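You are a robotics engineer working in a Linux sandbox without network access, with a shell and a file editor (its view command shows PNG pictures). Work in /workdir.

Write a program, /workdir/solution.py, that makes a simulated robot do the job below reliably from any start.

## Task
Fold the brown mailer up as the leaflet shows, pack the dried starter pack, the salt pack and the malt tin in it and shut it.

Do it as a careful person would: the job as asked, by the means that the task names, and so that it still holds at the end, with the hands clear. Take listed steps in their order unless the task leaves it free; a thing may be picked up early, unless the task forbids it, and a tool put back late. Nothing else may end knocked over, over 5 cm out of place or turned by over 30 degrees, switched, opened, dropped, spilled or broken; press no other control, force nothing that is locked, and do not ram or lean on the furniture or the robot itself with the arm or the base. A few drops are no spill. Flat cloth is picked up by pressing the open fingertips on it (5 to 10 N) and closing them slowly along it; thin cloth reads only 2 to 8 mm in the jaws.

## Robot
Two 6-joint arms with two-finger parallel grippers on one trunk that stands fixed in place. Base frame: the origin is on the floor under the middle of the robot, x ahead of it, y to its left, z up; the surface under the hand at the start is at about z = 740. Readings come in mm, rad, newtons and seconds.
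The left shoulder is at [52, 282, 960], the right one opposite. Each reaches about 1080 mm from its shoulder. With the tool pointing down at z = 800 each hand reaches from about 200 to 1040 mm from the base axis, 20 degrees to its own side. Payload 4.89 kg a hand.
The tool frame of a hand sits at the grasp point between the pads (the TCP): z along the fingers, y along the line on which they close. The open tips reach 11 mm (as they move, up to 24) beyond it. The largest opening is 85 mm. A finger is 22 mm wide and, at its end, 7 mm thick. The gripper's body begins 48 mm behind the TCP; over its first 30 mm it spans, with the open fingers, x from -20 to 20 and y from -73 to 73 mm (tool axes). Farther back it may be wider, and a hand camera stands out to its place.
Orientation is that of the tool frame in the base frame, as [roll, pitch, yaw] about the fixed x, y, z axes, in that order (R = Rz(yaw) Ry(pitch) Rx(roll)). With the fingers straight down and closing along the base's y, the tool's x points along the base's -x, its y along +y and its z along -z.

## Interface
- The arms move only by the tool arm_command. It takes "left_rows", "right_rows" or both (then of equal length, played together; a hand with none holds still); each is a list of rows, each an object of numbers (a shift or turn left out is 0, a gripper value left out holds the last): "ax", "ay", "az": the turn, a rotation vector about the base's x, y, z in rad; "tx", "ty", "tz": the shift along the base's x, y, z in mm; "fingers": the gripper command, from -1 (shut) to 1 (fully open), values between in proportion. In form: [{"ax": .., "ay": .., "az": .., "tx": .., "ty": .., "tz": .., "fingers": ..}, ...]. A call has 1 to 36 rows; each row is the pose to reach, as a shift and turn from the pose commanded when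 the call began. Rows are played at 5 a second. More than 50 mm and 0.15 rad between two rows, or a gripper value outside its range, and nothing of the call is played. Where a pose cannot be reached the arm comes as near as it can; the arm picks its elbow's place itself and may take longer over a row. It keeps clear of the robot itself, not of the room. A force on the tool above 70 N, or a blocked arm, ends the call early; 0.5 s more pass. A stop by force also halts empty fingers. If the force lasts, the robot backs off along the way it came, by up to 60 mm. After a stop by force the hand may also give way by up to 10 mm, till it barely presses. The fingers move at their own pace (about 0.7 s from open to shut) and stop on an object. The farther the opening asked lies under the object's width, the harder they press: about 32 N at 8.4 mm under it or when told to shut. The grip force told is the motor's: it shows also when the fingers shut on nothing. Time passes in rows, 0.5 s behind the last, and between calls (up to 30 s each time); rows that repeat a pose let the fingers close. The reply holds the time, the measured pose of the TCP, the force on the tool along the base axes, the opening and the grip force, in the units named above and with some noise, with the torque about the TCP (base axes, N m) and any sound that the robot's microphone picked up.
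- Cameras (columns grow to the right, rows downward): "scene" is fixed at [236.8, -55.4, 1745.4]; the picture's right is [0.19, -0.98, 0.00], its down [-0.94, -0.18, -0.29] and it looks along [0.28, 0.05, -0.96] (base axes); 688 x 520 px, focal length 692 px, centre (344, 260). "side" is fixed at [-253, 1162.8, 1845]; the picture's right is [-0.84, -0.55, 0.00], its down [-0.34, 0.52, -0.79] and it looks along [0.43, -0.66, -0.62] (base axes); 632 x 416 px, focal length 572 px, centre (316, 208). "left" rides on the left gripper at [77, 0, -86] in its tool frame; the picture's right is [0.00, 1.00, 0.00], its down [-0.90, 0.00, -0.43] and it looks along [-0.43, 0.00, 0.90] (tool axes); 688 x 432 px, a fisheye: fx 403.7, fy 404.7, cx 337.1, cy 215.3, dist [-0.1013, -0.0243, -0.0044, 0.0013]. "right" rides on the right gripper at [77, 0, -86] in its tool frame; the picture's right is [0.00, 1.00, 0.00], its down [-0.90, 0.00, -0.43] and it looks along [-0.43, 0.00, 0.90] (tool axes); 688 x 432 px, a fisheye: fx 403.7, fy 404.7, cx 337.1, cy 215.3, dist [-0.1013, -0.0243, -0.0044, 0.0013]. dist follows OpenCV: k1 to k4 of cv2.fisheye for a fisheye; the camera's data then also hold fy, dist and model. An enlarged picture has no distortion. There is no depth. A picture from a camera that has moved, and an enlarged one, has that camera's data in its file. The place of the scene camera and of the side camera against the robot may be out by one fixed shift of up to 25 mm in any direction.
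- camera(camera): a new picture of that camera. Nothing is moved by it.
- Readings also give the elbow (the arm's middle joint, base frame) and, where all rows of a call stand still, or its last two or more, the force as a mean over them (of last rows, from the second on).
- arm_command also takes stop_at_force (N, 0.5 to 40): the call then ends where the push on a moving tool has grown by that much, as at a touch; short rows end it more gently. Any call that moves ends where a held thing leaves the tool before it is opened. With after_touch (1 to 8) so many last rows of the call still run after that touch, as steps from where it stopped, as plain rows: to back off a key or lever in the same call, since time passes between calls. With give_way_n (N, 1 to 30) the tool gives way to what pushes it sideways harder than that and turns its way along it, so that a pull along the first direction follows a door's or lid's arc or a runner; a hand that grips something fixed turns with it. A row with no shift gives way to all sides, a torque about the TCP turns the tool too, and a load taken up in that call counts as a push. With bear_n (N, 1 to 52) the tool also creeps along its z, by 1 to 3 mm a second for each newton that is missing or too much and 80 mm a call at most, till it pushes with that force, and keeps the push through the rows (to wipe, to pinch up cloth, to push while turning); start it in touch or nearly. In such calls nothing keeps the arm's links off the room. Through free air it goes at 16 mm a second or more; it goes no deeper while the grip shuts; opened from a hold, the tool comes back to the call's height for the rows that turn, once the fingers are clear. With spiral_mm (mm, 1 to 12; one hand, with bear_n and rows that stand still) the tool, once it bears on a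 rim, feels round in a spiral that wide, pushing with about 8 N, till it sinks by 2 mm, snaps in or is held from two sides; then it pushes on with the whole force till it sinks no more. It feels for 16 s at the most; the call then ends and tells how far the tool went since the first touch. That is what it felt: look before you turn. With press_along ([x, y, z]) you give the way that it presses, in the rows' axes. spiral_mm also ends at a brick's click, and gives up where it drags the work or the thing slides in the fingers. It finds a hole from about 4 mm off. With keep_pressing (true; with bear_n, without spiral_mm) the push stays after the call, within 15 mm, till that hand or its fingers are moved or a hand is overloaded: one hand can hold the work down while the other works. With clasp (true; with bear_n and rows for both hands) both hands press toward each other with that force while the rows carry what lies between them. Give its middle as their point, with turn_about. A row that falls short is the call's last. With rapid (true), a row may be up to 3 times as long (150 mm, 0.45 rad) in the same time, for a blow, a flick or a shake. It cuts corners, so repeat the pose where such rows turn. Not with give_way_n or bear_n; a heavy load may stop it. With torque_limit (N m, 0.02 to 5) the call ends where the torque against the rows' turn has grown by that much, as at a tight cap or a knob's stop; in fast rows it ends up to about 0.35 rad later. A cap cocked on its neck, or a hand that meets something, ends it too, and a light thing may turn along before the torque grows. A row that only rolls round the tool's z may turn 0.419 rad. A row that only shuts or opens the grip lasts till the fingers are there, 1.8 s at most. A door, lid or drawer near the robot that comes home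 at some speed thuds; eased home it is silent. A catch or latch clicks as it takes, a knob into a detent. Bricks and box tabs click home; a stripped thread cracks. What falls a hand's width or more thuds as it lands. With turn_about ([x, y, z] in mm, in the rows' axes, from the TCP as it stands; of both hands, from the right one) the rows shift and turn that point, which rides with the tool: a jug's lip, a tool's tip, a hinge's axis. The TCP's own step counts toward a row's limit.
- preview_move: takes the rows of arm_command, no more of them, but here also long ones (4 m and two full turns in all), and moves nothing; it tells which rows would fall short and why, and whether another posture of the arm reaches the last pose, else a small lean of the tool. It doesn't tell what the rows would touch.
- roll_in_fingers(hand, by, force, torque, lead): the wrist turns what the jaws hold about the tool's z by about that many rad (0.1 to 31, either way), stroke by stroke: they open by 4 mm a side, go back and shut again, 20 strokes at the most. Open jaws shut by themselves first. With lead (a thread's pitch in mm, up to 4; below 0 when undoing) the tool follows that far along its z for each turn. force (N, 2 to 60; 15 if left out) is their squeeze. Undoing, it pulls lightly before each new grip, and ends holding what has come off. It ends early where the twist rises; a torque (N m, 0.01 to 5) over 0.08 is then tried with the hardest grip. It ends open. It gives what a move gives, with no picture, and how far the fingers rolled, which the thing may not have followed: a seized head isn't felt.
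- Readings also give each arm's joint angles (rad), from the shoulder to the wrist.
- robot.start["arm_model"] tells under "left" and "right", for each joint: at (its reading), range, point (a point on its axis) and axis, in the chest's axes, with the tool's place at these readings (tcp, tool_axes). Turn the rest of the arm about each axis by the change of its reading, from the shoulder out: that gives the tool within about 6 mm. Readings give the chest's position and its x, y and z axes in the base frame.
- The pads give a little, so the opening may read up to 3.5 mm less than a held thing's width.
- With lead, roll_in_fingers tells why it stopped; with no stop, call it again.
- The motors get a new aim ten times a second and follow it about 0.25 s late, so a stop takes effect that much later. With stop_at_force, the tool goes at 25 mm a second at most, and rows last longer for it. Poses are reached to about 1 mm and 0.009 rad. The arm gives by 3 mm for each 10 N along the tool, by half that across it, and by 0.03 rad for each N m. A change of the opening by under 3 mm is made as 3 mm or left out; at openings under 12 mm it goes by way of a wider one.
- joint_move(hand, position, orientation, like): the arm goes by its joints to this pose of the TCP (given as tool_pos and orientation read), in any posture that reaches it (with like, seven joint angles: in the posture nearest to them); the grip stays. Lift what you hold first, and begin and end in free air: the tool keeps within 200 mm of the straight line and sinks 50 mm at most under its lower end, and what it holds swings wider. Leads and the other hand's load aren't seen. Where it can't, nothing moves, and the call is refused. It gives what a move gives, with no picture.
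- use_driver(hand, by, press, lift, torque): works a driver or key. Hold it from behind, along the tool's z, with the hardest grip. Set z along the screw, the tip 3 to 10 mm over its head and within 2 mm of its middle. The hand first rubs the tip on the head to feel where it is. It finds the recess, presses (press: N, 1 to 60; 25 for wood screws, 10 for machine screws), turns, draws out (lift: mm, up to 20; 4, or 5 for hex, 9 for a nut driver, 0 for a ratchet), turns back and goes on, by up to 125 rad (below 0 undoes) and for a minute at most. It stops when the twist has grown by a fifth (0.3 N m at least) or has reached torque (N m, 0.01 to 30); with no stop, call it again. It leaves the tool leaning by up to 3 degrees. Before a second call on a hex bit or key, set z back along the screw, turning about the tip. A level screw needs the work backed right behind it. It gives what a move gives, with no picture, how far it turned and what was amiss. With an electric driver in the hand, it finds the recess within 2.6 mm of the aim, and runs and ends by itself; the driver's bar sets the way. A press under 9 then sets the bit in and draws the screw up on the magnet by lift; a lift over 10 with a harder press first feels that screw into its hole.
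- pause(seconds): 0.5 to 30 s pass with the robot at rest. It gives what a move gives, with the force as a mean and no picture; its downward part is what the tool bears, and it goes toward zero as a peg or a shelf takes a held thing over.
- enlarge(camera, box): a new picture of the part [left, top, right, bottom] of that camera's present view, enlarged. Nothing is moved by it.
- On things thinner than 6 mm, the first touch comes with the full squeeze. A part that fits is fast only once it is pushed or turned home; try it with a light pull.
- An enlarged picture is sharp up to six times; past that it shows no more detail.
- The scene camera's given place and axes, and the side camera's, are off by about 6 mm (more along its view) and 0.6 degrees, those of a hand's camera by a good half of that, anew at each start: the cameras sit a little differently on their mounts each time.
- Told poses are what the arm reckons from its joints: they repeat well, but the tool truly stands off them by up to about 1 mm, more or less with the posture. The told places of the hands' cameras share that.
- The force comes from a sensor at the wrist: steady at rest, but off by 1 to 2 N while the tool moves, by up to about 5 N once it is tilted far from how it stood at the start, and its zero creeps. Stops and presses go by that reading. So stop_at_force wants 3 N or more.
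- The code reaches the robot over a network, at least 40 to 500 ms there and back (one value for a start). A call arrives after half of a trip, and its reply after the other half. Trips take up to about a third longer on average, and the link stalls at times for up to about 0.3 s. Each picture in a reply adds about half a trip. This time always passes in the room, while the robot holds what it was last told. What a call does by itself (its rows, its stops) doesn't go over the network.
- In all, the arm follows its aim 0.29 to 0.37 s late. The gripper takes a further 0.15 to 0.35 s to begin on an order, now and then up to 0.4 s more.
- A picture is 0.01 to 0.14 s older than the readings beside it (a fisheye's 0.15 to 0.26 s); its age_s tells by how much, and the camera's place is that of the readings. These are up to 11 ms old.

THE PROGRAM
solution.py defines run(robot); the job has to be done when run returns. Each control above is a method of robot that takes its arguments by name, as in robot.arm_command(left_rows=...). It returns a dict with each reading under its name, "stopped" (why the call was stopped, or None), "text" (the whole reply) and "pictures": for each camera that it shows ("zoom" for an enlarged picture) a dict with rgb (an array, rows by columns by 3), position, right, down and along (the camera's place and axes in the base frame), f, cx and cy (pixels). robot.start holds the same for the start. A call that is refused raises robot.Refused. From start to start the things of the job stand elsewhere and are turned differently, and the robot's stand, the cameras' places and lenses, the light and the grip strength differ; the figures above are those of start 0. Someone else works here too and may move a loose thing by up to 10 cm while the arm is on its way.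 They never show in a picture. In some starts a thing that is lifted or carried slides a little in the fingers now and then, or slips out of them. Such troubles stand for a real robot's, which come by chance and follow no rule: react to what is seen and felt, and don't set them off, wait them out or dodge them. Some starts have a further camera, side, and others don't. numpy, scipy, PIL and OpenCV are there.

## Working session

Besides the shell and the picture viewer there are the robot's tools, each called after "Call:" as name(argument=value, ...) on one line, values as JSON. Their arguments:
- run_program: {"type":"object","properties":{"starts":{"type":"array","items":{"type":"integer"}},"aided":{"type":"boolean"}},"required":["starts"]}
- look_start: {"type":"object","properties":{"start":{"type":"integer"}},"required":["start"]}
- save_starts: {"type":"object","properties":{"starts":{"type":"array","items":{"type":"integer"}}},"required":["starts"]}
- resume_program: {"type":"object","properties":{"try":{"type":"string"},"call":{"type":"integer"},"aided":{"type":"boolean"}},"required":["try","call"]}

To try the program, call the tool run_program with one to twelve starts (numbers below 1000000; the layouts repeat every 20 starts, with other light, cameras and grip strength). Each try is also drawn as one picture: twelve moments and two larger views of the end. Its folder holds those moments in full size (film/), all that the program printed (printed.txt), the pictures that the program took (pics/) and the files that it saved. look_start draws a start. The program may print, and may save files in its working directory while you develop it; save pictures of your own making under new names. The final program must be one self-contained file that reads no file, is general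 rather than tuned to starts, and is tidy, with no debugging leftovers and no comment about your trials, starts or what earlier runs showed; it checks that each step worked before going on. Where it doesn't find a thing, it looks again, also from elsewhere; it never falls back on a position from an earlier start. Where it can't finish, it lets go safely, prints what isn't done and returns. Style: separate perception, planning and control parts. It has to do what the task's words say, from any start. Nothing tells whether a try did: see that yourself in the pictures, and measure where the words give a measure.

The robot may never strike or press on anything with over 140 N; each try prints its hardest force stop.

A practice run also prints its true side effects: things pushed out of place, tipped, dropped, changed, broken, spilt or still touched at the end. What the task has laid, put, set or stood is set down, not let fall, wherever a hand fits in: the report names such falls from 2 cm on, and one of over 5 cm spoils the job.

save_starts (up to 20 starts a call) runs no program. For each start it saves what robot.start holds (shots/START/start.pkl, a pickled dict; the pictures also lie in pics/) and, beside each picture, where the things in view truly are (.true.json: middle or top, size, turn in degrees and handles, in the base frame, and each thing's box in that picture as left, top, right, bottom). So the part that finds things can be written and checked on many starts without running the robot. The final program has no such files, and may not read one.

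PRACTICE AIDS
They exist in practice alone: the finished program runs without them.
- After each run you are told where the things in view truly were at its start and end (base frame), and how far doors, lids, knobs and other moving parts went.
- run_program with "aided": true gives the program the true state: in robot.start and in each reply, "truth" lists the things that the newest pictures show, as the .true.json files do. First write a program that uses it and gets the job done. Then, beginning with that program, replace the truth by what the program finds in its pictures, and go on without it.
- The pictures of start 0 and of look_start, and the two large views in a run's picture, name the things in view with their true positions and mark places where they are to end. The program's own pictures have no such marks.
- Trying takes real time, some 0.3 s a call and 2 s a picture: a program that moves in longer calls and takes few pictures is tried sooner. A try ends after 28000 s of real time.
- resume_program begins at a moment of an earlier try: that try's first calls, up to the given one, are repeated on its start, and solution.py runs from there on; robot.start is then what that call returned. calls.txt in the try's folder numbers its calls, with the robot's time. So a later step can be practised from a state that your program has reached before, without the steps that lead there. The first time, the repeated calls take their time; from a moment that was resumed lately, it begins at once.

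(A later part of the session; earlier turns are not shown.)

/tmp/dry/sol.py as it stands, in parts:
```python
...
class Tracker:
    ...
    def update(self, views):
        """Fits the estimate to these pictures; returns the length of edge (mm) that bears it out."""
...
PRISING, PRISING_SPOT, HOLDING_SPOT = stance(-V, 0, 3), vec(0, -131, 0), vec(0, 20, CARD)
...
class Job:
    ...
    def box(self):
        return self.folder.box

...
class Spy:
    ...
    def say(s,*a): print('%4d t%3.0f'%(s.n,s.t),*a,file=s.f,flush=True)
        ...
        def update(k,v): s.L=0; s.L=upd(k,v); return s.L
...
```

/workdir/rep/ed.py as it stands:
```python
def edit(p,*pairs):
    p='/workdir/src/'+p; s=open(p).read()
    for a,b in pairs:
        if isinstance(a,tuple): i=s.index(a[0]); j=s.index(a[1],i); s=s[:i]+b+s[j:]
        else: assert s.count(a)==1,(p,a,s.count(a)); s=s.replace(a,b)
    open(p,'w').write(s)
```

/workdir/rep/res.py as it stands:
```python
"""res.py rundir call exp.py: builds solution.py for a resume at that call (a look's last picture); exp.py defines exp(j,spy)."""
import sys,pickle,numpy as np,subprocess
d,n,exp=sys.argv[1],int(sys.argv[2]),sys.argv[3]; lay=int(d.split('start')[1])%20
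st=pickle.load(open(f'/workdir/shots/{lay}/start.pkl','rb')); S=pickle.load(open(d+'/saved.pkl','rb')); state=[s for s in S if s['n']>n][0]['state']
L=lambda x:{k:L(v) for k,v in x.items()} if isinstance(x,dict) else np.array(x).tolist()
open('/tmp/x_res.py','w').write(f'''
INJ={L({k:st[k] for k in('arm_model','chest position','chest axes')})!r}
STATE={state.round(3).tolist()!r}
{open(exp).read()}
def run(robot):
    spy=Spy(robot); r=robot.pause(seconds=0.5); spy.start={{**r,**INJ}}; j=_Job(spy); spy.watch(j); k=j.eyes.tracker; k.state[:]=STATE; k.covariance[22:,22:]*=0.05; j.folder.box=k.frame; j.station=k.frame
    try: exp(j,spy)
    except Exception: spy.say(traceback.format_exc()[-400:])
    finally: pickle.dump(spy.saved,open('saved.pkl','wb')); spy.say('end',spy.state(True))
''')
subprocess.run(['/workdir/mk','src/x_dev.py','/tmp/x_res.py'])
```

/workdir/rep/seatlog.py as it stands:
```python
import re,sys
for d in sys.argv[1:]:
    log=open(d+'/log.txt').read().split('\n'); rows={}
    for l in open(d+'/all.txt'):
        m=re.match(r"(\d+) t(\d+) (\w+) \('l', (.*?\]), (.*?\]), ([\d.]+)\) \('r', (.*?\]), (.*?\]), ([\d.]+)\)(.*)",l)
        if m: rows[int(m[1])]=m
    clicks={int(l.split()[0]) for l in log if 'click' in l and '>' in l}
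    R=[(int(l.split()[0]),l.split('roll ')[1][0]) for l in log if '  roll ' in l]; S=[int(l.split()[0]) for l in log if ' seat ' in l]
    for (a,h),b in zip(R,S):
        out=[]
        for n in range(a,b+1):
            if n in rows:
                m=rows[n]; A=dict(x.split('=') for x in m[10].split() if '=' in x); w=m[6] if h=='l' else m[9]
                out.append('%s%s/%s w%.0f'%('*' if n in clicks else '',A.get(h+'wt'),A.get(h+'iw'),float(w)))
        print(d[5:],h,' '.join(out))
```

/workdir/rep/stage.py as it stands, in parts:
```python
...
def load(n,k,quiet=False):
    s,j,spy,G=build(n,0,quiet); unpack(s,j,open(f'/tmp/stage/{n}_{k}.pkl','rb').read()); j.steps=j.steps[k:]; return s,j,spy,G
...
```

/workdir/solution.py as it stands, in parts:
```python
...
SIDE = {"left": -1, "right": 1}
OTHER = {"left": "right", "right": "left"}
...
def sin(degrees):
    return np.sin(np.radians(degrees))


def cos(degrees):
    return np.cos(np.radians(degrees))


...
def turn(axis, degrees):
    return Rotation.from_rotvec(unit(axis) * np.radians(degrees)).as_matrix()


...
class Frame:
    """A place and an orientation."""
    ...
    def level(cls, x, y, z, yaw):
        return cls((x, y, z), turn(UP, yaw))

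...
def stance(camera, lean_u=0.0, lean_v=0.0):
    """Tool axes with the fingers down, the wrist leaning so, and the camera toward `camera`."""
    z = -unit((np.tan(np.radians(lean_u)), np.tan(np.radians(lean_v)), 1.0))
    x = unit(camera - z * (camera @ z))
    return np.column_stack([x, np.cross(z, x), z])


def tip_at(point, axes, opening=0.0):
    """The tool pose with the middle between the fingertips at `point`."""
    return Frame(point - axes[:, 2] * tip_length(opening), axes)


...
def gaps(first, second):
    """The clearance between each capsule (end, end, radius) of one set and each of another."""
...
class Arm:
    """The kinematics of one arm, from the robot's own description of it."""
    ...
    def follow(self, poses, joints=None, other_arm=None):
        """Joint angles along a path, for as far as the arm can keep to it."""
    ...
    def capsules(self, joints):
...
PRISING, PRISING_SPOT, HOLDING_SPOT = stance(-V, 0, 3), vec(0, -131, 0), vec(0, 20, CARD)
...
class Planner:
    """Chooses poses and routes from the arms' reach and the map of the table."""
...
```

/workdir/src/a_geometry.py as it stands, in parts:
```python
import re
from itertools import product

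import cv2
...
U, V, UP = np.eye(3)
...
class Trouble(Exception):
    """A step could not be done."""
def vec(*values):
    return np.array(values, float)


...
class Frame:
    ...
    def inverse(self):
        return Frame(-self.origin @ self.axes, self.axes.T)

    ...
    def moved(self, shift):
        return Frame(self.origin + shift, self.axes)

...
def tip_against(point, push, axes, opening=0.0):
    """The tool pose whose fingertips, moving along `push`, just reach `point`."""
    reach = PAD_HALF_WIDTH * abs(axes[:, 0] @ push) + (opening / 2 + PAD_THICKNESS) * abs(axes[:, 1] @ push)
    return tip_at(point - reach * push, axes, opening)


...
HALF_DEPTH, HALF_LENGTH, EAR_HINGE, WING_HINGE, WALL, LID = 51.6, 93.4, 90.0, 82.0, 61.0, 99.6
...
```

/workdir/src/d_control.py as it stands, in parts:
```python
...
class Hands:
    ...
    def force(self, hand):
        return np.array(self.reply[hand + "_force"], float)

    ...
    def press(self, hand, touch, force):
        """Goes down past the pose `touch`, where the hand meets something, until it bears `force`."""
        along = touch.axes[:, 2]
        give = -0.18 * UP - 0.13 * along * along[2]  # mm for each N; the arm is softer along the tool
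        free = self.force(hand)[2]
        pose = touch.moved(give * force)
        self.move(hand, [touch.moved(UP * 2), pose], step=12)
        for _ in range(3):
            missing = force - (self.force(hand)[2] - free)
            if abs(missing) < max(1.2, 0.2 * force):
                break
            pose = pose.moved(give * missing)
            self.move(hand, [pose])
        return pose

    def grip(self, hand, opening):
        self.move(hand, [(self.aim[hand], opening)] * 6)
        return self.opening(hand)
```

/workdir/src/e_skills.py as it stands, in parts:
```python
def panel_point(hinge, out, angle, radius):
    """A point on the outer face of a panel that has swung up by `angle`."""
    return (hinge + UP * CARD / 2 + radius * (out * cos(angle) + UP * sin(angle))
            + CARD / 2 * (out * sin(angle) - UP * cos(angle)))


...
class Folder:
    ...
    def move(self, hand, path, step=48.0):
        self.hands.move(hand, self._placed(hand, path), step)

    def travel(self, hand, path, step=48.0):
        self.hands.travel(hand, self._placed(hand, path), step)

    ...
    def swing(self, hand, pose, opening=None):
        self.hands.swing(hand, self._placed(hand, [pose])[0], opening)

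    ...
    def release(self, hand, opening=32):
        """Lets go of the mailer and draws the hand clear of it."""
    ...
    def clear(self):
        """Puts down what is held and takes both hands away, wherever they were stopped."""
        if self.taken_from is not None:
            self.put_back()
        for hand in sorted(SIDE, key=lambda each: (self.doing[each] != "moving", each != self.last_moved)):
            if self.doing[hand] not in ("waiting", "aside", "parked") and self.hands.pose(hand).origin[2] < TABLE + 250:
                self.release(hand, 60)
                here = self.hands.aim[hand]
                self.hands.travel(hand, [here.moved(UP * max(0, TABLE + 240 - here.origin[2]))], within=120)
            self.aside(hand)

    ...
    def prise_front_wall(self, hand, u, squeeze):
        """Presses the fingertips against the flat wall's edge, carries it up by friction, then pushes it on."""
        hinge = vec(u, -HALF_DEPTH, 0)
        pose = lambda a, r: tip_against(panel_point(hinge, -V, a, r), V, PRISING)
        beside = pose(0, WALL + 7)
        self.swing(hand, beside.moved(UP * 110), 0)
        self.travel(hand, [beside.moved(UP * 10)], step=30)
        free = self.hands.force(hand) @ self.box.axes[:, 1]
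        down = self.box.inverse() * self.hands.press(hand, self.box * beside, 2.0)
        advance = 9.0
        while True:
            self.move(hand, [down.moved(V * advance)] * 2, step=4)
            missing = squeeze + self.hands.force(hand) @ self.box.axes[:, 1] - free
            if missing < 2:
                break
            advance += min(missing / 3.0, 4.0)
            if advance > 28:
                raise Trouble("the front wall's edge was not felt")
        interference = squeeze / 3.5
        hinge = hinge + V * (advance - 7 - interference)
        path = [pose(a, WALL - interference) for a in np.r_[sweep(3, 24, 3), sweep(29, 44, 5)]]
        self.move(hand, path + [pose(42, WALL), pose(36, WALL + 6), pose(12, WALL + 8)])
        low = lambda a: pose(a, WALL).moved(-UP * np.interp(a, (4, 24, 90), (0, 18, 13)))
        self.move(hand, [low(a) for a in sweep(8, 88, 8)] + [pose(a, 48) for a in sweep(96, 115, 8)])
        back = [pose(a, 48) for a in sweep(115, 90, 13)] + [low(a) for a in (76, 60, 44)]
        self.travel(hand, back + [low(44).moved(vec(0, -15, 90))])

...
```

```bash
cd /workdir
PYTHONPATH=rep python3 - <<'E'
from ed import edit
edit('d_control.py',("    def grip(self","""    def skim(self, hand, touch):
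        \"\"\"Feels for the table near the pose `touch` and returns the pose that just clears it.\"\"\"
        self.move(hand, [touch.moved(UP * 2)] * 3)
        free = self.force(hand)[2]
        for height in np.arange(1.0, -4.0, -0.5):
            self.move(hand, [touch.moved(UP * height)] * 3)
            borne = self.force(hand)[2] - free
            if borne > 1.2:
                return touch.moved(UP * (height + 0.3 * borne + 0.2))
        raise Trouble("the table was not felt")

    def grip(self"""),("max(1.2, 0.2 * force)","np.clip(0.2 * force, 1.2, 3.0)"))
edit('e_skills.py',("self.hands.press(hand, self.box * beside, 2.0)","self.hands.skim(hand, self.box * beside)"),
("""                self.release(hand, 60)
""","""                with suppress(Trouble):
                    self.release(hand, 60)
"""))
edit('a_geometry.py',("import re\n","import re\nfrom contextlib import suppress\n"))
E
cat > exp/s7.py <<'E'
def exp(j,spy):
    F,H=j.folder,j.hands; F.doing.update(left='aside',right='pressing'); hand='left'
    for u in (-60,-28,-60,-40,-60):
        hinge = vec(u, -HALF_DEPTH, 0)
        pose = lambda a, r: tip_against(panel_point(hinge, -V, a, r), V, PRISING)
        beside = pose(0, WALL + 7)
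        F.swing(hand, beside.moved(UP * 20), 0); F.travel(hand, [beside.moved(UP * 10)], step=30)
        try:
            d=H.skim(hand,F.box*beside); f=H.force(hand); down=F.box.inverse()*d; out=[]
            for adv in (9,12):
                F.move(hand,[down.moved(V*adv)]*2,step=4); out.append(H.force(hand)@F.box.axes)
            F.move(hand,[down,down.moved(UP*10)],step=4)
            spy.say(u,'dz %.1f'%(down.origin[2]-beside.origin[2]),f,*out)
        except Trouble as e: spy.say(u,e)
    F.prise_front_wall('left',-60,21)
E
python3 rep/res.py runs/037_start72 26 exp/s7.py
```

```text
(no output)
```

Call:
resume_program(try="037_start72", call=26, aided=true)

```text
start 72: the program ran to its end; ended at 139 s after 56 calls; force stops 1, the hardest at 70 N; side effects: parcel is still touched; parcel front is still touched; picture: runs/043_start72/film.png
truly, at the start (base frame, mm): brown mailer middle [439.0, 241.0, 741.0], turned -108.0 degrees; dried starter pack middle [321.0, -150.0, 748.0], turned -120.0 degrees; brown mailer inside top [443.0, 240.0, 743.0], turned -108.0 degrees; salt pack middle [378.0, -28.0, 748.0], turned -34.0 degrees; malt tin middle [488.0, -95.0, 748.0], turned 145.0 degrees; brown mailer left inner wall middle [497.0, 423.0, 741.0], turned to -0.0 degrees (shut 90.0, open 0.0); brown mailer left wall top middle [487.0, 392.0, 741.0], turned to -0.0 degrees (shut 90.0, open 0.0); brown mailer left back ear middle [550.0, 324.0, 741.0], turned to 0.0 degrees (shut 90.0, open 0.0); brown mailer left outer wall middle [477.0, 359.0, 741.0], turned to -0.0 degrees (shut 90.0, open 0.0); brown mailer left lid wing middle [625.0, 291.0, 741.0], turned to 0.0 degrees (shut 90.0, open 0.0); lid disc middle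 [540.0, -260.0, 750.0], turned -90.0 degrees; leaflet middle [754.0, -390.0, 873.0], turned -90.0 degrees; brown mailer left front ear middle [397.0, 373.0, 741.0], turned to -0.0 degrees (shut 90.0, open 0.0); jar seal middle [445.0, -250.0, 745.0], turned -90.0 degrees; raisin jar middle [475.0, -390.0, 799.0], turned -90.0 degrees; brown mailer back wall middle [517.0, 216.0, 741.0], turned to -0.0 degrees (shut 90.0, open 0.0)
truly, at the end (base frame, mm): brown mailer middle [453.0, 237.0, 741.0], turned -109.0 degrees; dried starter pack middle [321.0, -150.0, 748.0], turned -120.0 degrees; brown mailer inside top [457.0, 236.0, 743.0], turned -109.0 degrees; salt pack middle [378.0, -28.0, 748.0], turned -34.0 degrees; malt tin middle [488.0, -95.0, 748.0], turned 145.0 degrees; brown mailer back wall middle [531.0, 210.0, 742.0], turned to 0.0 degrees (shut 90.0, open 0.0); brown mailer left front ear middle [414.0, 370.0, 742.0], turned to 0.0 degrees (shut 90.0, open 0.0); brown mailer front wall middle [376.0, 264.0, 742.0], turned to 0.1 degrees (shut 90.0, open 0.0); brown mailer right outer wall middle [412.0, 120.0, 741.0], turned to 0.0 degrees (shut 90.0, open 0.0); brown mailer left outer wall middle [494.0, 354.0, 742.0], turned to 0.0 degrees (shut 90.0, open 0.0); brown mailer right back ear middle [492.0, 104.0, 742.0], turned to 0.0 degrees (shut 90.0, open 0.0); brown mailer left back ear middle [566.0, 316.0, 742.0], turned to 0.0 degrees (shut 90.0, open 0.0); brown mailer lid middle [606.0, 183.0, 742.0], turned to 0.0 degrees (shut 90.0, open 0.0); brown mailer right front ear middle [340.0, 158.0, 742.0], turned to 0.0 degrees (shut 90.0, open 0.0); brown mailer left wall top middle [505.0, 386.0, 742.0], turned to -0.0 degrees (shut 90.0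, open 0.0); brown mailer right wall top middle [401.0, 88.0, 742.0], turned to 0.0 degrees (shut 90.0, open 0.0)
truly, parts that move: brown mailer left inner wall turns from 90 (shut) to 0 (open) degrees: -0 at the start, -0 to -0 on the way, -0 at the end; brown mailer left wall top turns from 90 (shut) to 0 (open) degrees: -0 at the start, -0 to -0 on the way, -0 at the end; brown mailer left back ear turns from 90 (shut) to 0 (open) degrees: 0 at the start, 0 to 0 on the way, 0 at the end; brown mailer left outer wall turns from 90 (shut) to 0 (open) degrees: -0 at the start, -0 to -0 on the way, 0 at the end; brown mailer left lid wing turns from 90 (shut) to 0 (open) degrees: 0 at the start, 0 to 0 on the way, 0 at the end; brown mailer left front ear turns from 90 (shut) to 0 (open) degrees: -0 at the start, -0 to -0 on the way, 0 at the end; brown mailer back wall turns from 90 (shut) to 0 (open) degrees: -0 at the start, -0 to -0 on the way, 0 at the end; brown mailer front wall turns from 90 (shut) to 0 (open) degrees: 0 at the start, 0 to 0.1 on the way, 0.1 at the end
```

```bash
cd /workdir; ./lg 043 72; cut -c1-125 runs/043_start72/all.txt | sed -n '1,14p;44,60p'
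```

```text
   8 t 74     > stopped in row 4 (left hand): the force on the tool passed its limit at 70 N (the readings are from after the stop) 
   8 t 74 -60 the left hand was stopped: stopped in row 4 (left hand): the force on the tool passed its limit at 70 N (the readings are from after the stop) 
  16 t 86 -28 dz 1.1 [-0.3 -0.1  1.8] [-0.1 -3.6  0.9] [-0.1 -4.5  0.6] 
  26 t100 -60 dz 0.5 [-0.7  0.1  3.3] [ 0.4 -1.   0. ] [-0.3 -2.5  0.6] 
  35 t112 -40 dz 0.8 [-0.1  0.1  2.9] [ 0.5 -1.   0.1] [ 0.3 -3.4  0.9] 
  43 t123 -60 dz 1.1 [-0.4 -0.1  1.6] [ 0.5 -1.   0.8] [ 0.6 -1.1  0.4] 
  55 t139 !! prise_front_wall the front wall's edge was not felt err(-1.1 -15.5 1.4) R[-0.4  2.8  2.3] w0.0 
  55 t139     try: exp(j,spy)
         ~~~^^^^^^^
  File "solution.py", line 1849, in exp
    F.prise_front_wall('left',-60,21)
    ~~~~~~~~~~~~~~~~~~^^^^^^^^^^^^^^^
  File "solution.py", line 1798, in g
    try: r=f(*a,**k)
           ~^^^^^^^^
  File "solution.py", line 1159, in prise_front_wall
    raise Trouble("the front wall's edge was not felt")
<run_path>.Trouble: the front wall's edge was not felt
 
  55 t139 end err(-1.1 -15.5 1.4) 
1 t64 arm_command ('l', [334.0, 341.0, 784.0], [1.0, -0.0, 0.0], 0.0) ('r', [467.0, 230.0, 768.0], [-1.0, -8.0, 34.0], 0.0) b
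2 t65 arm_command ('l', [335.0, 340.0, 774.0], [-0.0, 0.0, 1.0], 0.0) ('r', [467.0, 230.0, 768.0], [-1.0, -8.0, 34.0], 0.0) b
3 t67 arm_command ('l', [334.0, 340.0, 766.0], [-0.0, -0.0, 1.0], 0.0) ('r', [467.0, 230.0, 768.0], [-1.0, -8.0, 34.0], 0.0) 
4 t68 arm_command ('l', [334.0, 340.0, 765.0], [-0.0, -1.0, 0.0], 0.0) ('r', [467.0, 230.0, 768.0], [-1.0, -8.0, 34.0], 0.0) 
5 t70 arm_command ('l', [334.0, 340.0, 765.0], [-0.0, -0.0, 1.0], 0.0) ('r', [467.0, 230.0, 768.0], [-1.0, -8.0, 34.0], 0.0) 
6 t71 arm_command ('l', [334.0, 340.0, 765.0], [-0.0, -0.0, 0.0], 0.0) ('r', [467.0, 230.0, 768.0], [-0.0, -8.0, 34.0], 0.0) 
7 t72 arm_command ('l', [334.0, 340.0, 764.0], [-0.0, -1.0, 2.0], 0.0) ('r', [467.0, 230.0, 769.0], [-1.0, -8.0, 34.0], 0.0) 
8 t74 arm_command ('l', [339.0, 339.0, 764.0], [0.0, 0.0, 1.0], 0.0) ('r', [467.0, 230.0, 769.0], [0.0, -0.0, 4.0], 0.0) bw=0
9 t76 arm_command ('l', [324.0, 309.0, 784.0], [-0.0, 0.0, 0.0], 0.0) ('r', [468.0, 230.0, 769.0], [1.0, 0.0, 2.0], 0.0) bw=0
10 t77 arm_command ('l', [324.0, 309.0, 775.0], [-0.0, 0.0, 1.0], 0.0) ('r', [468.0, 230.0, 769.0], [1.0, 0.0, 3.0], 0.0) bw=
11 t78 arm_command ('l', [324.0, 309.0, 766.0], [-1.0, 0.0, 1.0], 0.0) ('r', [468.0, 230.0, 769.0], [1.0, -0.0, 2.0], 0.0) bw
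12 t80 arm_command ('l', [324.0, 310.0, 765.0], [-0.0, -0.0, 1.0], 0.0) ('r', [468.0, 230.0, 769.0], [1.0, 0.0, 2.0], 0.0) bw
13 t81 arm_command ('l', [325.0, 310.0, 764.0], [-0.0, -0.0, 2.0], 0.0) ('r', [468.0, 230.0, 769.0], [1.0, 0.0, 2.0], 0.0) bw
14 t83 arm_command ('l', [332.0, 306.0, 764.0], [-3.0, 1.0, 1.0], 0.0) ('r', [468.0, 230.0, 769.0], [2.0, 0.0, 2.0], 0.0) fw=
44 t124 arm_command ('l', [333.0, 340.0, 874.0], [-0.0, -0.0, 0.0], 0.0) ('r', [468.0, 230.0, 769.0], [2.0, 0.0, 2.0], 0.0) b
45 t126 arm_command ('l', [335.0, 340.0, 774.0], [-1.0, 0.0, 0.0], 0.0) ('r', [468.0, 230.0, 769.0], [1.0, 1.0, 3.0], 0.0) bw
46 t127 arm_command ('l', [334.0, 341.0, 766.0], [-0.0, 0.0, 1.0], 0.0) ('r', [468.0, 230.0, 769.0], [2.0, 0.0, 2.0], 0.0) bw
47 t129 arm_command ('l', [334.0, 340.0, 765.0], [-0.0, -0.0, 1.0], 0.0) ('r', [468.0, 230.0, 769.0], [2.0, 0.0, 2.0], 0.0) b
48 t130 arm_command ('l', [334.0, 340.0, 764.0], [-1.0, 0.0, 1.0], 0.0) ('r', [468.0, 230.0, 769.0], [2.0, 0.0, 2.0], 0.0) bw
49 t131 arm_command ('l', [334.0, 341.0, 764.0], [-1.0, 0.0, 1.0], 0.0) ('r', [468.0, 230.0, 769.0], [2.0, 0.0, 2.0], 0.0) bw
50 t133 arm_command ('l', [334.0, 341.0, 764.0], [-1.0, 0.0, 4.0], 0.0) ('r', [468.0, 230.0, 769.0], [2.0, 0.0, 2.0], 0.0) bw
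51 t134 arm_command ('l', [343.0, 338.0, 765.0], [-1.0, -0.0, 0.0], 0.0) ('r', [468.0, 230.0, 769.0], [2.0, 0.0, 2.0], 0.0) b
52 t136 arm_command ('l', [346.0, 337.0, 764.0], [-3.0, 0.0, 0.0], 0.0) ('r', [468.0, 230.0, 769.0], [2.0, 0.0, 2.0], 0.0) bw
53 t137 arm_command ('l', [349.0, 336.0, 765.0], [-5.0, 2.0, 0.0], 0.0) ('r', [468.0, 230.0, 769.0], [3.0, -1.0, 2.0], 0.0) b
54 t138 arm_command ('l', [353.0, 335.0, 765.0], [-4.0, 3.0, 0.0], 0.0) ('r', [468.0, 230.0, 769.0], [3.0, -1.0, 2.0], 0.0) b
55 t139 arm_command ('l', [357.0, 334.0, 765.0], [-3.0, 2.0, -0.0], 0.0) ('r', [468.0, 230.0, 769.0], [3.0, -0.0, 2.0], 0.0) 
```

```bash
cd /workdir; cat rep/stage.py | head -40; cat all.sh hits.sh; cat src/c_arms.py
```

```text
"""Stand-in by stages. `./r rep/stage.py N` saves a state before each step; load(N,k) gives (s, job, spy, G) there."""
from seen import *
import os,time,types
np.set_printoptions(precision=1,suppress=True,linewidth=200)
def jargap(c):
    a,b,r=c; P=a[4:8,None]+(b-a)[4:8,None]*np.linspace(0,1,8)[:,None]; d=np.hypot(np.maximum(0,np.abs(P[...,0]-450)-75),P[...,1]+340)
    return (np.hypot(np.maximum(0,d-42),np.maximum(0,P[...,2]-860))-r[4:8,None]).min()
def build(n,seed=0,quiet=False):
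    os.makedirs('/tmp/stage',exist_ok=True); os.chdir('/tmp/stage'); s=Seen(n,seed)
    M=sys.modules['sol']=types.ModuleType('sol'); G=M.__dict__; exec(compile(open('/workdir/solution.py').read(),'solution.py','exec'),G)
    spy=G['Spy'](s); spy.f=open(os.devnull,'w') if quiet else sys.stdout; j=G['Job'](spy); spy.watch(j); say=spy.say
    def say2(*a):
        h={' '.join(map(str,k)) for k in s.S['hits']}; s.S['hits']={}; m=s.S['maxf']; s.S['maxf']=0; spy.scores.clear()
        say(*a,*(['HITS',h] if h else []),*(['maxF %.0f'%m] if m>25 else []))
    track=s.track
    def tr(aim):
        track(aim); g=jargap(j.hands.arms['right'].capsules(s.S['q']['right']))
        if g<45: s.S['hits'].setdefault(('JAR',int(g//10*10)),0)
    s.track=tr; spy.say=say2; s.view=[((-550,-450,380),(0,20,70),dict(fov=46,W=300,Hh=220))]
    return s,j,spy,G
def pack(s,j): return dict(sim=s.save(0),aim=j.hands.aim,reply=j.hands.reply,f={k:vars(j.folder)[k] for k in('box','doing','way_out','last_moved','taken_from')},tr=j.eyes.tracker,table=j.planner.table,places=j.places,station=j.station)
def unpack(s,j,d):
    d=pickle.loads(d); s.load(d['sim']); j.hands.aim=d['aim']; j.hands.reply=d['reply']; vars(j.folder).update(d['f']); j.eyes.tracker=d['tr']; j.planner.table=d['table']; j.places=d['places']; j.station=d['station']; j.eyes.view('scene')
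def load(n,k,quiet=False):
    s,j,spy,G=build(n,0,quiet); unpack(s,j,open(f'/tmp/stage/{n}_{k}.pkl','rb').read()); j.steps=j.steps[k:]; return s,j,spy,G
def step(j,G,count=1):
    try:
        for _ in range(count): j.steps[0][1](); j.steps.pop(0)
        return True
    except G['Trouble'] as e: print('STOPPED',e); return False
def rest(s,name,deg): s.S['rest'][s.cn.index(name)]=np.radians(deg)
def odd(s): return {''.join(w[0] for w in k.split()):round(v) for k,v in s.angles().items() if abs(v-90)>3}
if __name__=='__main__':
    n=int(sys.argv[1]); s,j,spy,G=build(n,quiet=True); k=0
    while j.steps: j.steps[0][1](); j.steps.pop(0); k+=1; pickle.dump(pack(s,j),open(f'/tmp/stage/{n}_{k}.pkl','wb'))
    print(n,odd(s))
#!/bin/bash
# all.sh hook layouts...
cd /workdir; hook=$1; shift
./mk src/x_dev.py; cp solution.py /tmp/dry/sol.py
export OMP_NUM_THREADS=1 OPENBLAS_NUM_THREADS=1
printf '%s\n' "$@" | xargs -P2 -I{} sh -c "./r rep/full.py {} $hook > /tmp/dry/out{}.txt 2>&1"
for n in "$@"; do cut -c1-250 /tmp/dry/out$n.txt; done
#!/bin/bash
for n in "$@"; do echo "== $n $(grep -E 'station' /tmp/dry/$n/log.txt | awk '{printf "%s,%s ",$(NF-2),$(NF-1)}')"; grep -E "HITS|!!" /tmp/dry/$n/log.txt | sed -E "s/err\([^)]*\)//; s/[LR]\[[^]]*\] w[-0-9.]*//g; s/sc [0-9.,]*//; s/ +/ /g" | grep -vE "\{'left (spr left lid wing|palm tuck flap|spr tuck flap)'\}" | cut -c1-170; done

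# ======================================================================================
# Planning: what the arms can reach, where the mailer is to lie and how it gets there
# ======================================================================================

HAND_CAPSULES = [((0, 0, 18), (0, 0, -10), 13), ((0, -14, -25), (0, 14, -25), 19), ((0, -46, -65), (0, 46, -65), 22),
                 ((0, 0, -105), (0, 0, -150), 41), ((-38, 0, -95), (-38, 0, -112), 22), ((40, 0, -122), (81, 0, -101), 12),
                 ((81, 0, -101), (82, 0, -103), 23)]
MAST = (vec((-100, 0, 800)), vec((-50, 0, 1750)), vec(70))
OWN_GAP, ARM_GAP = 22.0, 45.0
KNUCKLES = np.array(list(product((-20, 20), (-73, 73), [-48])), float)


def meets_deck(pose):
    """Whether the gripper comes too near the deck on which the arms stand."""
    x, _, z = pose.world(KNUCKLES).T
    return np.any((x < ROBOT_FRONT) & (z < TABLE + 135))


def gaps(first, second):
    """The clearance between each capsule (end, end, radius) of one set and each of another."""
    (a, b, r), (c, d, s) = first, second
    points = a[:, None] + (b - a)[:, None] * np.linspace(0, 1, 12)[:, None]
    offsets, along = points[:, :, None] - c, d - c
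    part = np.clip(np.sum(offsets * along, -1) / np.sum(along * along, -1), 0, 1)
    return np.linalg.norm(offsets - part[..., None] * along, axis=-1).min(1) - r[:, None] - s


class Arm:
    """The kinematics of one arm, from the robot's own description of it."""

    JOINTS = [0, 1, 3, 4, 5, 6]

    def __init__(self, start, hand):
        model = {key: np.array(value, float) for key, value in start["arm_model"][hand].items()}
        chest = Frame(start["chest position"], np.transpose(start["chest axes"]))
        self.rest, self.limits = model["at"][self.JOINTS], model["range"][self.JOINTS]
        self.points = chest.world(model["point"][self.JOINTS])
        self.axes = np.array([unit(chest.axes @ axis) for axis in model["axis"][self.JOINTS]])
        self.tool = chest * Frame(model["tcp"], Rotation.from_matrix(model["tool_axes"].T).as_matrix())

    def forward(self, joints):
        """The tool's pose, and a point and the direction of each joint's axis."""
        spins = Rotation.from_rotvec(self.axes * (joints - self.rest)[:, None]).as_matrix()
        link, points, axes = Frame(np.zeros(3), np.eye(3)), [], []
        for point, axis, spin in zip(self.points, self.axes, spins):
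            points.append(link.world(point))
            axes.append(link.axes @ axis)
            link = link * Frame(point - spin @ point, spin)
        return link * self.tool, np.array(points), np.array(axes)

    def _refine(self, pose, joints):
        for _ in range(25):
            tool, points, axes = self.forward(joints)
            miss = np.r_[pose.origin - tool.origin, 300 * Rotation.from_matrix(pose.axes @ tool.axes.T).as_rotvec()]
            if np.linalg.norm(miss) < 0.5:
                return joints
            rates = np.c_[np.cross(axes, tool.origin - points), 300 * axes].T
            change = np.linalg.solve(rates.T @ rates + 60 * np.eye(6), rates.T @ miss)
            joints = joints + change * min(1, 0.4 / np.abs(change).max())
        return None

    def solve(self, pose, near=None):
        """Joint angles for the pose, going on from `near` or else in the resting posture; None if out of reach."""
        if near is None:
            upright = Rotation.align_vectors([self.tool.axes[:, 2]], [pose.axes[:, 2]])[0].as_matrix()
            joints = self._refine(Frame(pose.origin, upright.T @ self.tool.axes), self.rest)
            joints = None if joints is None else self._refine(pose, joints)
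            if joints is not None:
                joints[5] = wrap(joints[5], 2 * np.pi)
        else:
            joints = self._refine(pose, near)
        if joints is None or np.any(np.abs(joints - self.limits.mean(1)) > np.ptp(self.limits, axis=1) / 2 - 0.05):
            return None
        return joints

    def follow(self, poses, joints=None, other_arm=None):
        """Joint angles along a path, for as far as the arm can keep to it."""
        result = []
        for pose in poses:
            joints = self.solve(pose, joints)
            if joints is None or meets_deck(pose):
                break
            capsules = self.capsules(joints)
            if self.own_gap(capsules) < OWN_GAP or other_arm and gaps(capsules, other_arm).min() < ARM_GAP:
                break
            result.append(joints)
        return result

    def transit(self, joints, first, last):
        """Poses on the way to `last`: round the arm's own foot, and rolling whichever way round the wrist allows."""
        parts = np.arange(13) / 12
        points = first.origin + (last.origin - first.origin) * parts[:, None]
        outward = (points - self.points[0]) * (1, 1, 0)
        spans = np.linalg.norm(outward, axis=1)
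        for roll, bulge in product((0, 360, -360), (0, 90)):
            wanted = np.interp(parts, (0, 1), spans[[0, -1]]) + bulge * sin(180 * parts)
            detour = np.maximum(np.minimum(wanted, 430) - spans, 0)
            path = [Frame(point, blend(first.axes, last.axes, part) @ turn(UP, roll * part))
                    for point, part in zip(points + outward * (detour / spans)[:, None], parts)][1:]
            if len(self.follow(path, joints)) == len(path):
                return path if roll or detour.max() > 10 else [last]
        return [last]

    def capsules(self, joints):
        tool, (base, shoulder, elbow, wrist, roll, flange), axes = self.forward(joints)
        side, along = unit(shoulder - base), tool.axes[:, 2]
        upper = elbow + side * ((shoulder - elbow) @ side)
        parts = [(base - UP * 120, base + UP * 20, 62), (base, shoulder + side * 15, 60), (shoulder, upper, 55),
                 (upper + side * 15, elbow, 58), (elbow, wrist, 42), (wrist - side * 10, roll, 42),
                 (roll + (roll - flange) * 0.15, flange, 42), (flange - along * 115, flange - along * 5, 40)]
        parts += [(tool.world(a), tool.world(b), r) for a, b, r in HAND_CAPSULES]
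        return tuple(np.array(each, float) for each in zip(*parts))

    def own_gap(self, capsules):
        """How near the wrist and hand come to the arm's own foot and upper arm, and the elbow to the camera's mast."""
        return min(gaps([each[:3] for each in capsules], [each[6:] for each in capsules]).min(), gaps(capsules, MAST).min())
```

```bash
cd /workdir; ./mk; cat > /tmp/opt.py <<'E'
import sys,pickle,json,types,glob; sys.path.insert(0,'/workdir')
from solution import *
EDGE={}
for n in map(int,sys.argv[1:]):
    st=pickle.load(open(f'/workdir/shots/{n}/start.pkl','rb')); arms={h:Arm(st,h) for h in SIDE}
    T={}
    for f in glob.glob(f'/workdir/shots/{n}/**/*.true.json',recursive=True):
        d=json.load(open(f)); d=d if isinstance(d,list) else d.get('things',d)
        for t in d: T[t['name']]=t
    m=T['brown mailer']; box=Frame.level(*m['centre'][:2],740,m['yaw']); back=T['leaflet']['centre'][0]-48 if 'leaflet' in T else 750
    P=Planner(arms); P.table=types.SimpleNamespace(back=back); out=[]
    for lifter,u in product(SIDE,(28,-28,60,-60)):
        arm,holder=arms[lifter],arms[OTHER[lifter]]
        path=[box*tip_at(PRISING_SPOT+(u,v,z),PRISING) for v,z in((0,110),(0,0),(91,45))]
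        lifting=[arm.capsules(j) for j in arm.follow(path)]
        if len(lifting)<3: continue
        best=None
        for az,side in product(range(10,180,20),(1,-1)):
            lean=vec(cos(az),sin(az),0); axes=turn(np.cross(UP,lean),30)@stance(side*lean)
            r=holder.follow([box*tip_at(HOLDING_SPOT+UP*z,axes) for z in(90,0)])
            if len(r)==2:
                hc=holder.capsules(r[-1]); ap=min(gaps(hc,e).min() for e in lifting); be=min(map(P._room_behind,[hc,*lifting]))
                sc=min(ap,65)+2*min(be,15)-abs(u)/10+side
                if best is None or sc>best[0]: best=(sc,ap,be,az)
        if best: out.append('%s%d d%.0f s%.0f ap%.0f be%.0f az%d'%(lifter[0],u,np.linalg.norm((path[1].origin-arm.points[0])[:2]),*best))
    print(n,'%.0f %.0f %.0f'%(*box.origin[:2],box.yaw),' | '.join(out))
E
python3 /tmp/opt.py 12 15 14 0 18 8 2 10
```

```text
12 439 241 -108 l28 d297 s52 ap24 be178 az130 | l-28 d287 s54 ap25 be253 az30 | l60 d308 s65 ap40 be168 az110 | l-60 d286 s65 ap40 be197 az70 | r28 d718 s54 ap25 be203 az150 | r-28 d774 s14 ap-12 be215 az110 | r60 d686 s63 ap38 be178 az130 | r-60 d806 s19 ap-4 be215 az110
15 438 126 -105 l28 d378 s50 ap22 be170 az110 | l-28 d349 s54 ap25 be253 az30 | l60 d397 s61 ap36 be175 az90 | l-60 d336 s65 ap40 be194 az70 | r28 d605 s54 ap25 be209 az150 | r-28 d660 s29 ap1 be194 az70 | r60 d573 s65 ap40 be170 az110 | r-60 d692 s31 ap8 be220 az90
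14 492 61 -103 l28 d466 s50 ap22 be171 az110 | l-28 d435 s54 ap25 be252 az30 | l60 d486 s55 ap30 be171 az110 | l-60 d419 s65 ap40 be192 az70 | r28 d568 s54 ap25 be213 az150 | r-28 d621 s35 ap7 be173 az90 | r60 d538 s65 ap40 be171 az110 | r-60 d652 s41 ap16 be173 az90
0 428 206 -155 l28 d308 s54 ap25 be91 az150 | l-28 d349 s54 ap25 be208 az30 | l60 d286 s65 ap40 be130 az110 | l-60 d375 s65 ap40 be179 az70 | r28 d786 s29 ap0 be95 az170 | r-28 d828 s3 ap-25 be208 az10 | r60 d763 s54 ap29 be95 az170 | r-60 d852 s20 ap-5 be179 az10
18 449 197 132 l28 d481 s53 ap25 be142 az150 | l-28 d528 s53 ap25 be104 az50 | l60 d455 s65 ap40 be163 az110 | l-60 d556 s65 ap40 be83 az70 | r60 d871 s41 ap16 be163 az70
8 497 162 115 l28 d571 s54 ap25 be217 az150 | l-28 d611 s53 ap25 be193 az50 | l60 d550 s65 ap40 be230 az110 | l-60 d635 s65 ap40 be179 az70 | r28 d856 s50 ap22 be217 az110 | r-28 d833 s53 ap25 be193 az30 | r60 d871 s52 ap27 be230 az90 | r-60 d822 s65 ap40 be179 az70
2 294 229 -82 
10 363 209 -85 l28 d306 s50 ap22 be177 az110 | l60 d334 s54 ap29 be177 az110 | r28 d616 s54 ap25 be242 az150 | r-28 d668 s36 ap8 be165 az90 | r60 d586 s65 ap40 be177 az110 | r-60 d698 s40 ap15 be165 az90
```

```bash
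cd /workdir; for s in 66 70 67; do echo $s; grep -E "^(2[3-9]|3[0-8]) " runs/037_start$s/all.txt | sed -E 's/\.0([],])/\1/g' | cut -d' ' -f1,4-19 | cut -c1-100; done
```

```text
66
23 ('l', [486, 401, 769], [-2, 1, 36], 0.0) ('r', [382, 272, 764], [-3, -2, 3], 0.0)
24 ('l', [486, 401, 769], [-1, 2, 35], 0.0) ('r', [382, 272, 764], [-10, -10, 6], 0.0)
25 ('l', [486, 402, 769], [-1, 2, 34], 0.0) ('r', [383, 272, 764], [-14, -12, 7], 0.0)
26 ('l', [487, 402, 769], [-0, 2, 34], 0.0) ('r', [384, 272, 764], [-14, -12, 8], 0.0)
27 ('l', [488, 402, 769], [2, 3, 35], 0.0) ('r', [378, 270, 779], [-0, -0, 0], 0.0)
28 ('l', [488, 402, 769], [2, 3, 35], 0.0) ('r', [454, 311, 810], [0, 0, 0], 0.0)
29 ('l', [488, 402, 769], [2, 3, 35], 0.0) ('r', [384, 273, 880], [-1, 0, -0], 0.0)
30 ('l', [488, 402, 769], [2, 3, 35], 0.0) ('r', [388, 276, 970], [-0, -1, -0], 0.0)
31 ('l', [488, 402, 769], [2, 3, 35], 0.0) ('r', [388, 276, 981], [-1, -0, -1], 0.0)
32 ('l', [488, 402, 769], [2, 3, 35], 0.0) ('r', [429, -660, 1040], [-1, 0, -1], 0.0)
33 ('l', [517, 436, 847], [1, -0, -0], 0.0) ('r', [430, -660, 1040], [-0, -0, -0], 0.0)
34 ('l', [518, 436, 980], [0, 0, -0], 0.0) ('r', [430, -660, 1040], [-1, -0, -0], 0.0)
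35 ('l', [200, 769, 1040], [1, 1, -0], 0.0) ('r', [430, -660, 1040], [-0, 1, 0], 0.0)
38 ('l', [498, 413, 865], [0, 1, 0], 0.0) ('r', [430, -660, 1039], [-0, 0, -0], 0.0)
70
23 ('l', [393, 216, 779], [1, -1, -1], 0.0) ('r', [430, -660, 1040], [0, -0, -0], 85.3)
24 ('l', [393, 216, 769], [-5, 2, 34], 0.0) ('r', [429, -660, 1041], [-0, -0, -1], 85.3)
26 ('l', [393, 216, 769], [-4, 2, 34], 0.0) ('r', [240, 137, 874], [-0, -1, -0], 0.0)
27 ('l', [393, 216, 769], [-4, 2, 33], 0.0) ('r', [239, 137, 774], [1, 0, -0], 0.0)
28 ('l', [393, 216, 769], [-4, 2, 34], 0.0) ('r', [239, 136, 764], [-1, -1, 2], 0.0)
29 ('l', [393, 216, 769], [-4, 2, 33], 0.0) ('r', [247, 137, 764], [-5, -1, 2], 0.0)
30 ('l', [393, 216, 768], [-2, 2, 33], 0.0) ('r', [248, 137, 764], [-13, -3, 4], 0.0)
31 ('l', [394, 216, 769], [-1, 2, 32], 0.0) ('r', [249, 137, 764], [-15, -5, 5], 0.0)
32 ('l', [394, 217, 769], [0, 2, 32], 0.0) ('r', [250, 136, 764], [-16, -5, 6], 0.0)
33 ('l', [395, 217, 769], [3, 2, 31], 0.0) ('r', [243, 137, 779], [0, 0, 0], 0.0)
34 ('l', [395, 217, 769], [2, 2, 32], 0.0) ('r', [329, 146, 810], [-1, 0, -0], 0.0)
35 ('l', [395, 217, 769], [2, 2, 31], 0.0) ('r', [250, 138, 880], [-1, 0, -0], 0.0)
36 ('l', [395, 217, 769], [2, 2, 31], 0.0) ('r', [254, 138, 971], [0, -0, -0], 0.0)
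37 ('l', [395, 217, 769], [2, 2, 31], 0.0) ('r', [254, 138, 980], [0, 0, -0], 0.0)
38 ('l', [395, 217, 769], [2, 2, 32], 0.0) ('r', [430, -660, 1040], [0, -0, 0], 0.0)
67
23 ('l', [372, 226, 780], [-1, -1, 1], 0.0) ('r', [430, -660, 1040], [-0, 0, -0], 85.2)
24 ('l', [370, 226, 769], [-7, 4, 39], 0.0) ('r', [430, -660, 1040], [-0, 0, -0], 85.2)
26 ('l', [371, 226, 769], [-6, 3, 39], 0.0) ('r', [274, 82, 874], [0, 1, 1], 0.0)
27 ('l', [371, 226, 769], [-6, 3, 39], 0.0) ('r', [273, 82, 773], [-0, 1, 1], 0.0)
28 ('l', [371, 226, 769], [-6, 3, 39], 0.0) ('r', [274, 82, 764], [0, 0, 1], 0.0)
29 ('l', [371, 226, 769], [-6, 3, 39], 0.0) ('r', [274, 82, 764], [1, 1, 3], 0.0)
30 ('l', [371, 226, 769], [-6, 3, 39], 0.0) ('r', [279, 86, 765], [-5, -4, 6], 0.0)
31 ('l', [371, 226, 769], [-5, 4, 38], 0.0) ('r', [280, 86, 765], [-14, -10, 9], 0.0)
32 ('l', [372, 226, 768], [-4, 4, 38], 0.0) ('r', [274, 82, 779], [0, 0, 1], 0.0)
33 ('l', [372, 226, 768], [-3, 4, 38], 0.0) ('r', [346, 132, 811], [-0, 1, 1], 0.0)
34 ('l', [372, 226, 768], [-3, 4, 37], 0.0) ('r', [280, 87, 881], [-0, 1, -0], 0.0)
35 ('l', [372, 226, 768], [-3, 4, 38], 0.0) ('r', [285, 88, 971], [-0, 0, 0], 0.0)
36 ('l', [372, 226, 768], [-3, 4, 38], 0.0) ('r', [284, 89, 980], [-1, 0, 0], 0.0)
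37 ('l', [372, 226, 768], [-3, 4, 38], 0.0) ('r', [429, -660, 1040], [0, 1, 0], 0.0)
38 ('l', [398, 263, 846], [-1, -2, -0], 0.0) ('r', [430, -660, 1040], [1, 0, 0], 0.0)
```

```bash
cd /workdir; ./lg 037 67 | grep -B3 -A12 "raise_side" | head -42; python3 rep/seatlog.py runs/037_start* | cut -c1-200 | head -40
```

```text
 169 t396   fold_ear right err(0.7 0.5 -0.2) rfe=90 L[ 0.7 -1.3  6.7] w2.9  
 171 t396 look 433 277 -90 L2090 err(0.6 0.9 -0.3) 
 175 t406   scoop right err(-1.5 -2.6 -0.7) L[-10.4  -3.4  34.5] w3.1  
 178 t415   raise_side right err(-2.9 -2.5 -0.7) L[-6.8 -3.2 35.1] w3.1  
 180 t415 look 436 274 -90 L2160 err(0.1 0.9 -0.2) 
 186 t431 look 436 274 -90 L1525 err(0.3 0.4 -0.0) 
 191 t440 look 436 274 -90 L3570 err(0.1 0.4 -0.3) 
 196 t453   hold_front left err(0.1 0.3 -0.0) L[ 1.2 -2.1  4.5] w2.9  
 198 t453 look 437 273 -90 L2065 err(0.5 0.8 0.0) 
 202 t463   scoop right err(0.6 0.8 -0.0) riw=9 rwt=10 row=16 L[-1.2 -4.7 10. ] w3.1  
 205 t473   raise_side right err(0.3 0.9 0.2) riw=1 L[ 1.3 -1.4  4.6] w2.9  
 207 t473 look 436 273 -90 L1710 err(0.4 0.6 -0.2) 
 213 t480 look 436 273 -90 L3200 err(0.3 0.5 -0.2) rwt=1 row=44 
 221 t494   hold_front right err(0.3 -0.9 0.4) R[0.1 1.  3.6] w2.9  
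 223 t494 look 437 274 -91 L2140 err(-0.1 0.2 0.1) 
 227 t503   scoop left err(-0.0 0.3 -0.0) liw=6 lwt=7 low=13 R[1.3 1.4 6.5] w2.9  
 230 t513   raise_side left err(0.0 0.3 -0.3) liw=1 R[-0.7  0.9  3.4] w2.9  
 232 t513 look 438 274 -91 L1555 err(0.3 0.5 0.1) 
 238 t519 look 438 273 -91 L2920 err(0.6 0.7 -0.2) lwt=1 low=44 
 244 t532   hold_back left err(-0.6 2.7 0.2) bw=87 L[0.8 0.4 5.8] w2.9  
 246 t532 look 436 273 -91 L1820 err(0.1 0.9 -0.1) 
 249 t545   roll right err(0.4 0.7 -0.2) rwt=98 row=90 riw=54 rbe=90 L[ 0.9 -0.3  5.2] w2.9 R[-2.5  1.7  0.6] w52.4  
 252 t553     > heard: click 
 253 t555   seat right err(0.5 0.2 -0.6) riw=97 rwt=83 L[ 0.4 -0.6  5.7] w2.9 R[0.5 1.3 3.3] w9.6  
 258 t561 look 436 273 -91 L1760 err(0.1 0.3 0.1) [riw~91/97] [rwt~89/83] 
 261 t574   roll left err(0.9 0.1 0.1) lwt=99 low=90 liw=53 lbe=90 L[ 2.6 -0.8  0.7] w52.4 R[-2.8  1.9  2.3] w9.6  
 264 t581     > heard: click 
 265 t583   seat left err(0.1 0.1 0.1) liw=97 lwt=84 L[ 0.6 -1.3  6.4] w9.2 R[-0.7  0.7  1.6] w9.6  
 270 t588 look 436 273 -91 L2205 err(1.2 0.3 -0.2) fw=89 [liw~91/97] 
037_start255 r 99/51 w52 99/60 w23 70/110 w9 74/106 w10 77/102 w14 78/102 w10 78/102 w10 79/101 w10 *80/101 w10 80/100 w10 80/100 w10 80/100 w10 80/100 w10 80/100 w10 81/100 w10 81/100 w10 81/100 w10 
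037_start255 l 99/54 w52 99/61 w22 70/110 w9 *95/86 w10 95/86 w10
037_start60 r 99/54 w52 98/61 w23 71/109 w10 74/106 w10 77/102 w14 78/103 w10 78/102 w10 79/101 w10 *80/101 w10 80/100 w10 80/100 w10 80/100 w10 80/100 w10 81/100 w10 81/100 w10 81/100 w10 81/99 w10 8
037_start60 l 99/53 w52 99/60 w22 71/109 w9 *94/86 w10 94/86 w10
037_start61 r 98/52 w53 98/59 w23 87/78 w18 69/111 w9 *81/100 w10 81/99 w10
037_start61 l 99/52 w53 99/60 w23 71/109 w9 *82/98 w10 82/98 w10
037_start64 r 99/52 w52 98/60 w23 90/73 w20 70/105 w12 *82/98 w10 83/98 w10
037_start64 l 99/53 w52 99/60 w23 71/109 w9 *82/98 w10 82/98 w10
037_start66 r 99/55 w52 98/61 w22 71/109 w10 *82/98 w10 82/98 w10
037_start66 l 99/49 w52 98/60 w24 80/88 w17 70/110 w9 *82/98 w10 83/98 w10
037_start67 r 98/54 w52 98/61 w23 71/109 w10 *83/98 w10 83/97 w10
037_start67 l 99/53 w52 99/60 w23 71/109 w9 *83/97 w10 84/97 w9
037_start69 r 99/53 w52 98/60 w22 71/109 w10 *83/97 w10 84/97 w10
037_start69 l 99/52 w52 98/61 w22 84/83 w18 78/92 w16 69/111 w9 *81/99 w10 81/99 w10
037_start70 r 99/52 w53 98/60 w23 71/109 w9 *81/99 w10 81/99 w10
037_start70 l 99/52 w53 99/60 w23 71/109 w9 *82/98 w10 83/98 w10
037_start71 r 99/52 w52 98/60 w23 71/104 w13 70/110 w9 70/110 w9 76/103 w14 77/103 w10 78/103 w10 79/102 w10 *80/101 w10 80/101 w10 80/100 w10 80/100 w10 80/100 w10 80/100 w10 80/100 w10 80/100 w10 81
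037_start71 l 99/50 w52 99/59 w23 76/95 w15 70/110 w9 *81/99 w10 82/98 w10
037_start73 r 99/52 w52 99/60 w23 71/109 w10 79/101 w10 *80/99 w14 80/100 w10 80/100 w10 81/100 w10
037_start73 l 99/52 w52 98/62 w22 82/86 w18 71/109 w10 *81/100 w10 81/99 w10
037_start77 r 99/50 w52 98/61 w22 80/88 w17 70/110 w10 *81/100 w10 81/99 w10
037_start77 l 99/53 w52 98/60 w23 70/110 w9 *82/98 w10 83/98 w10
```

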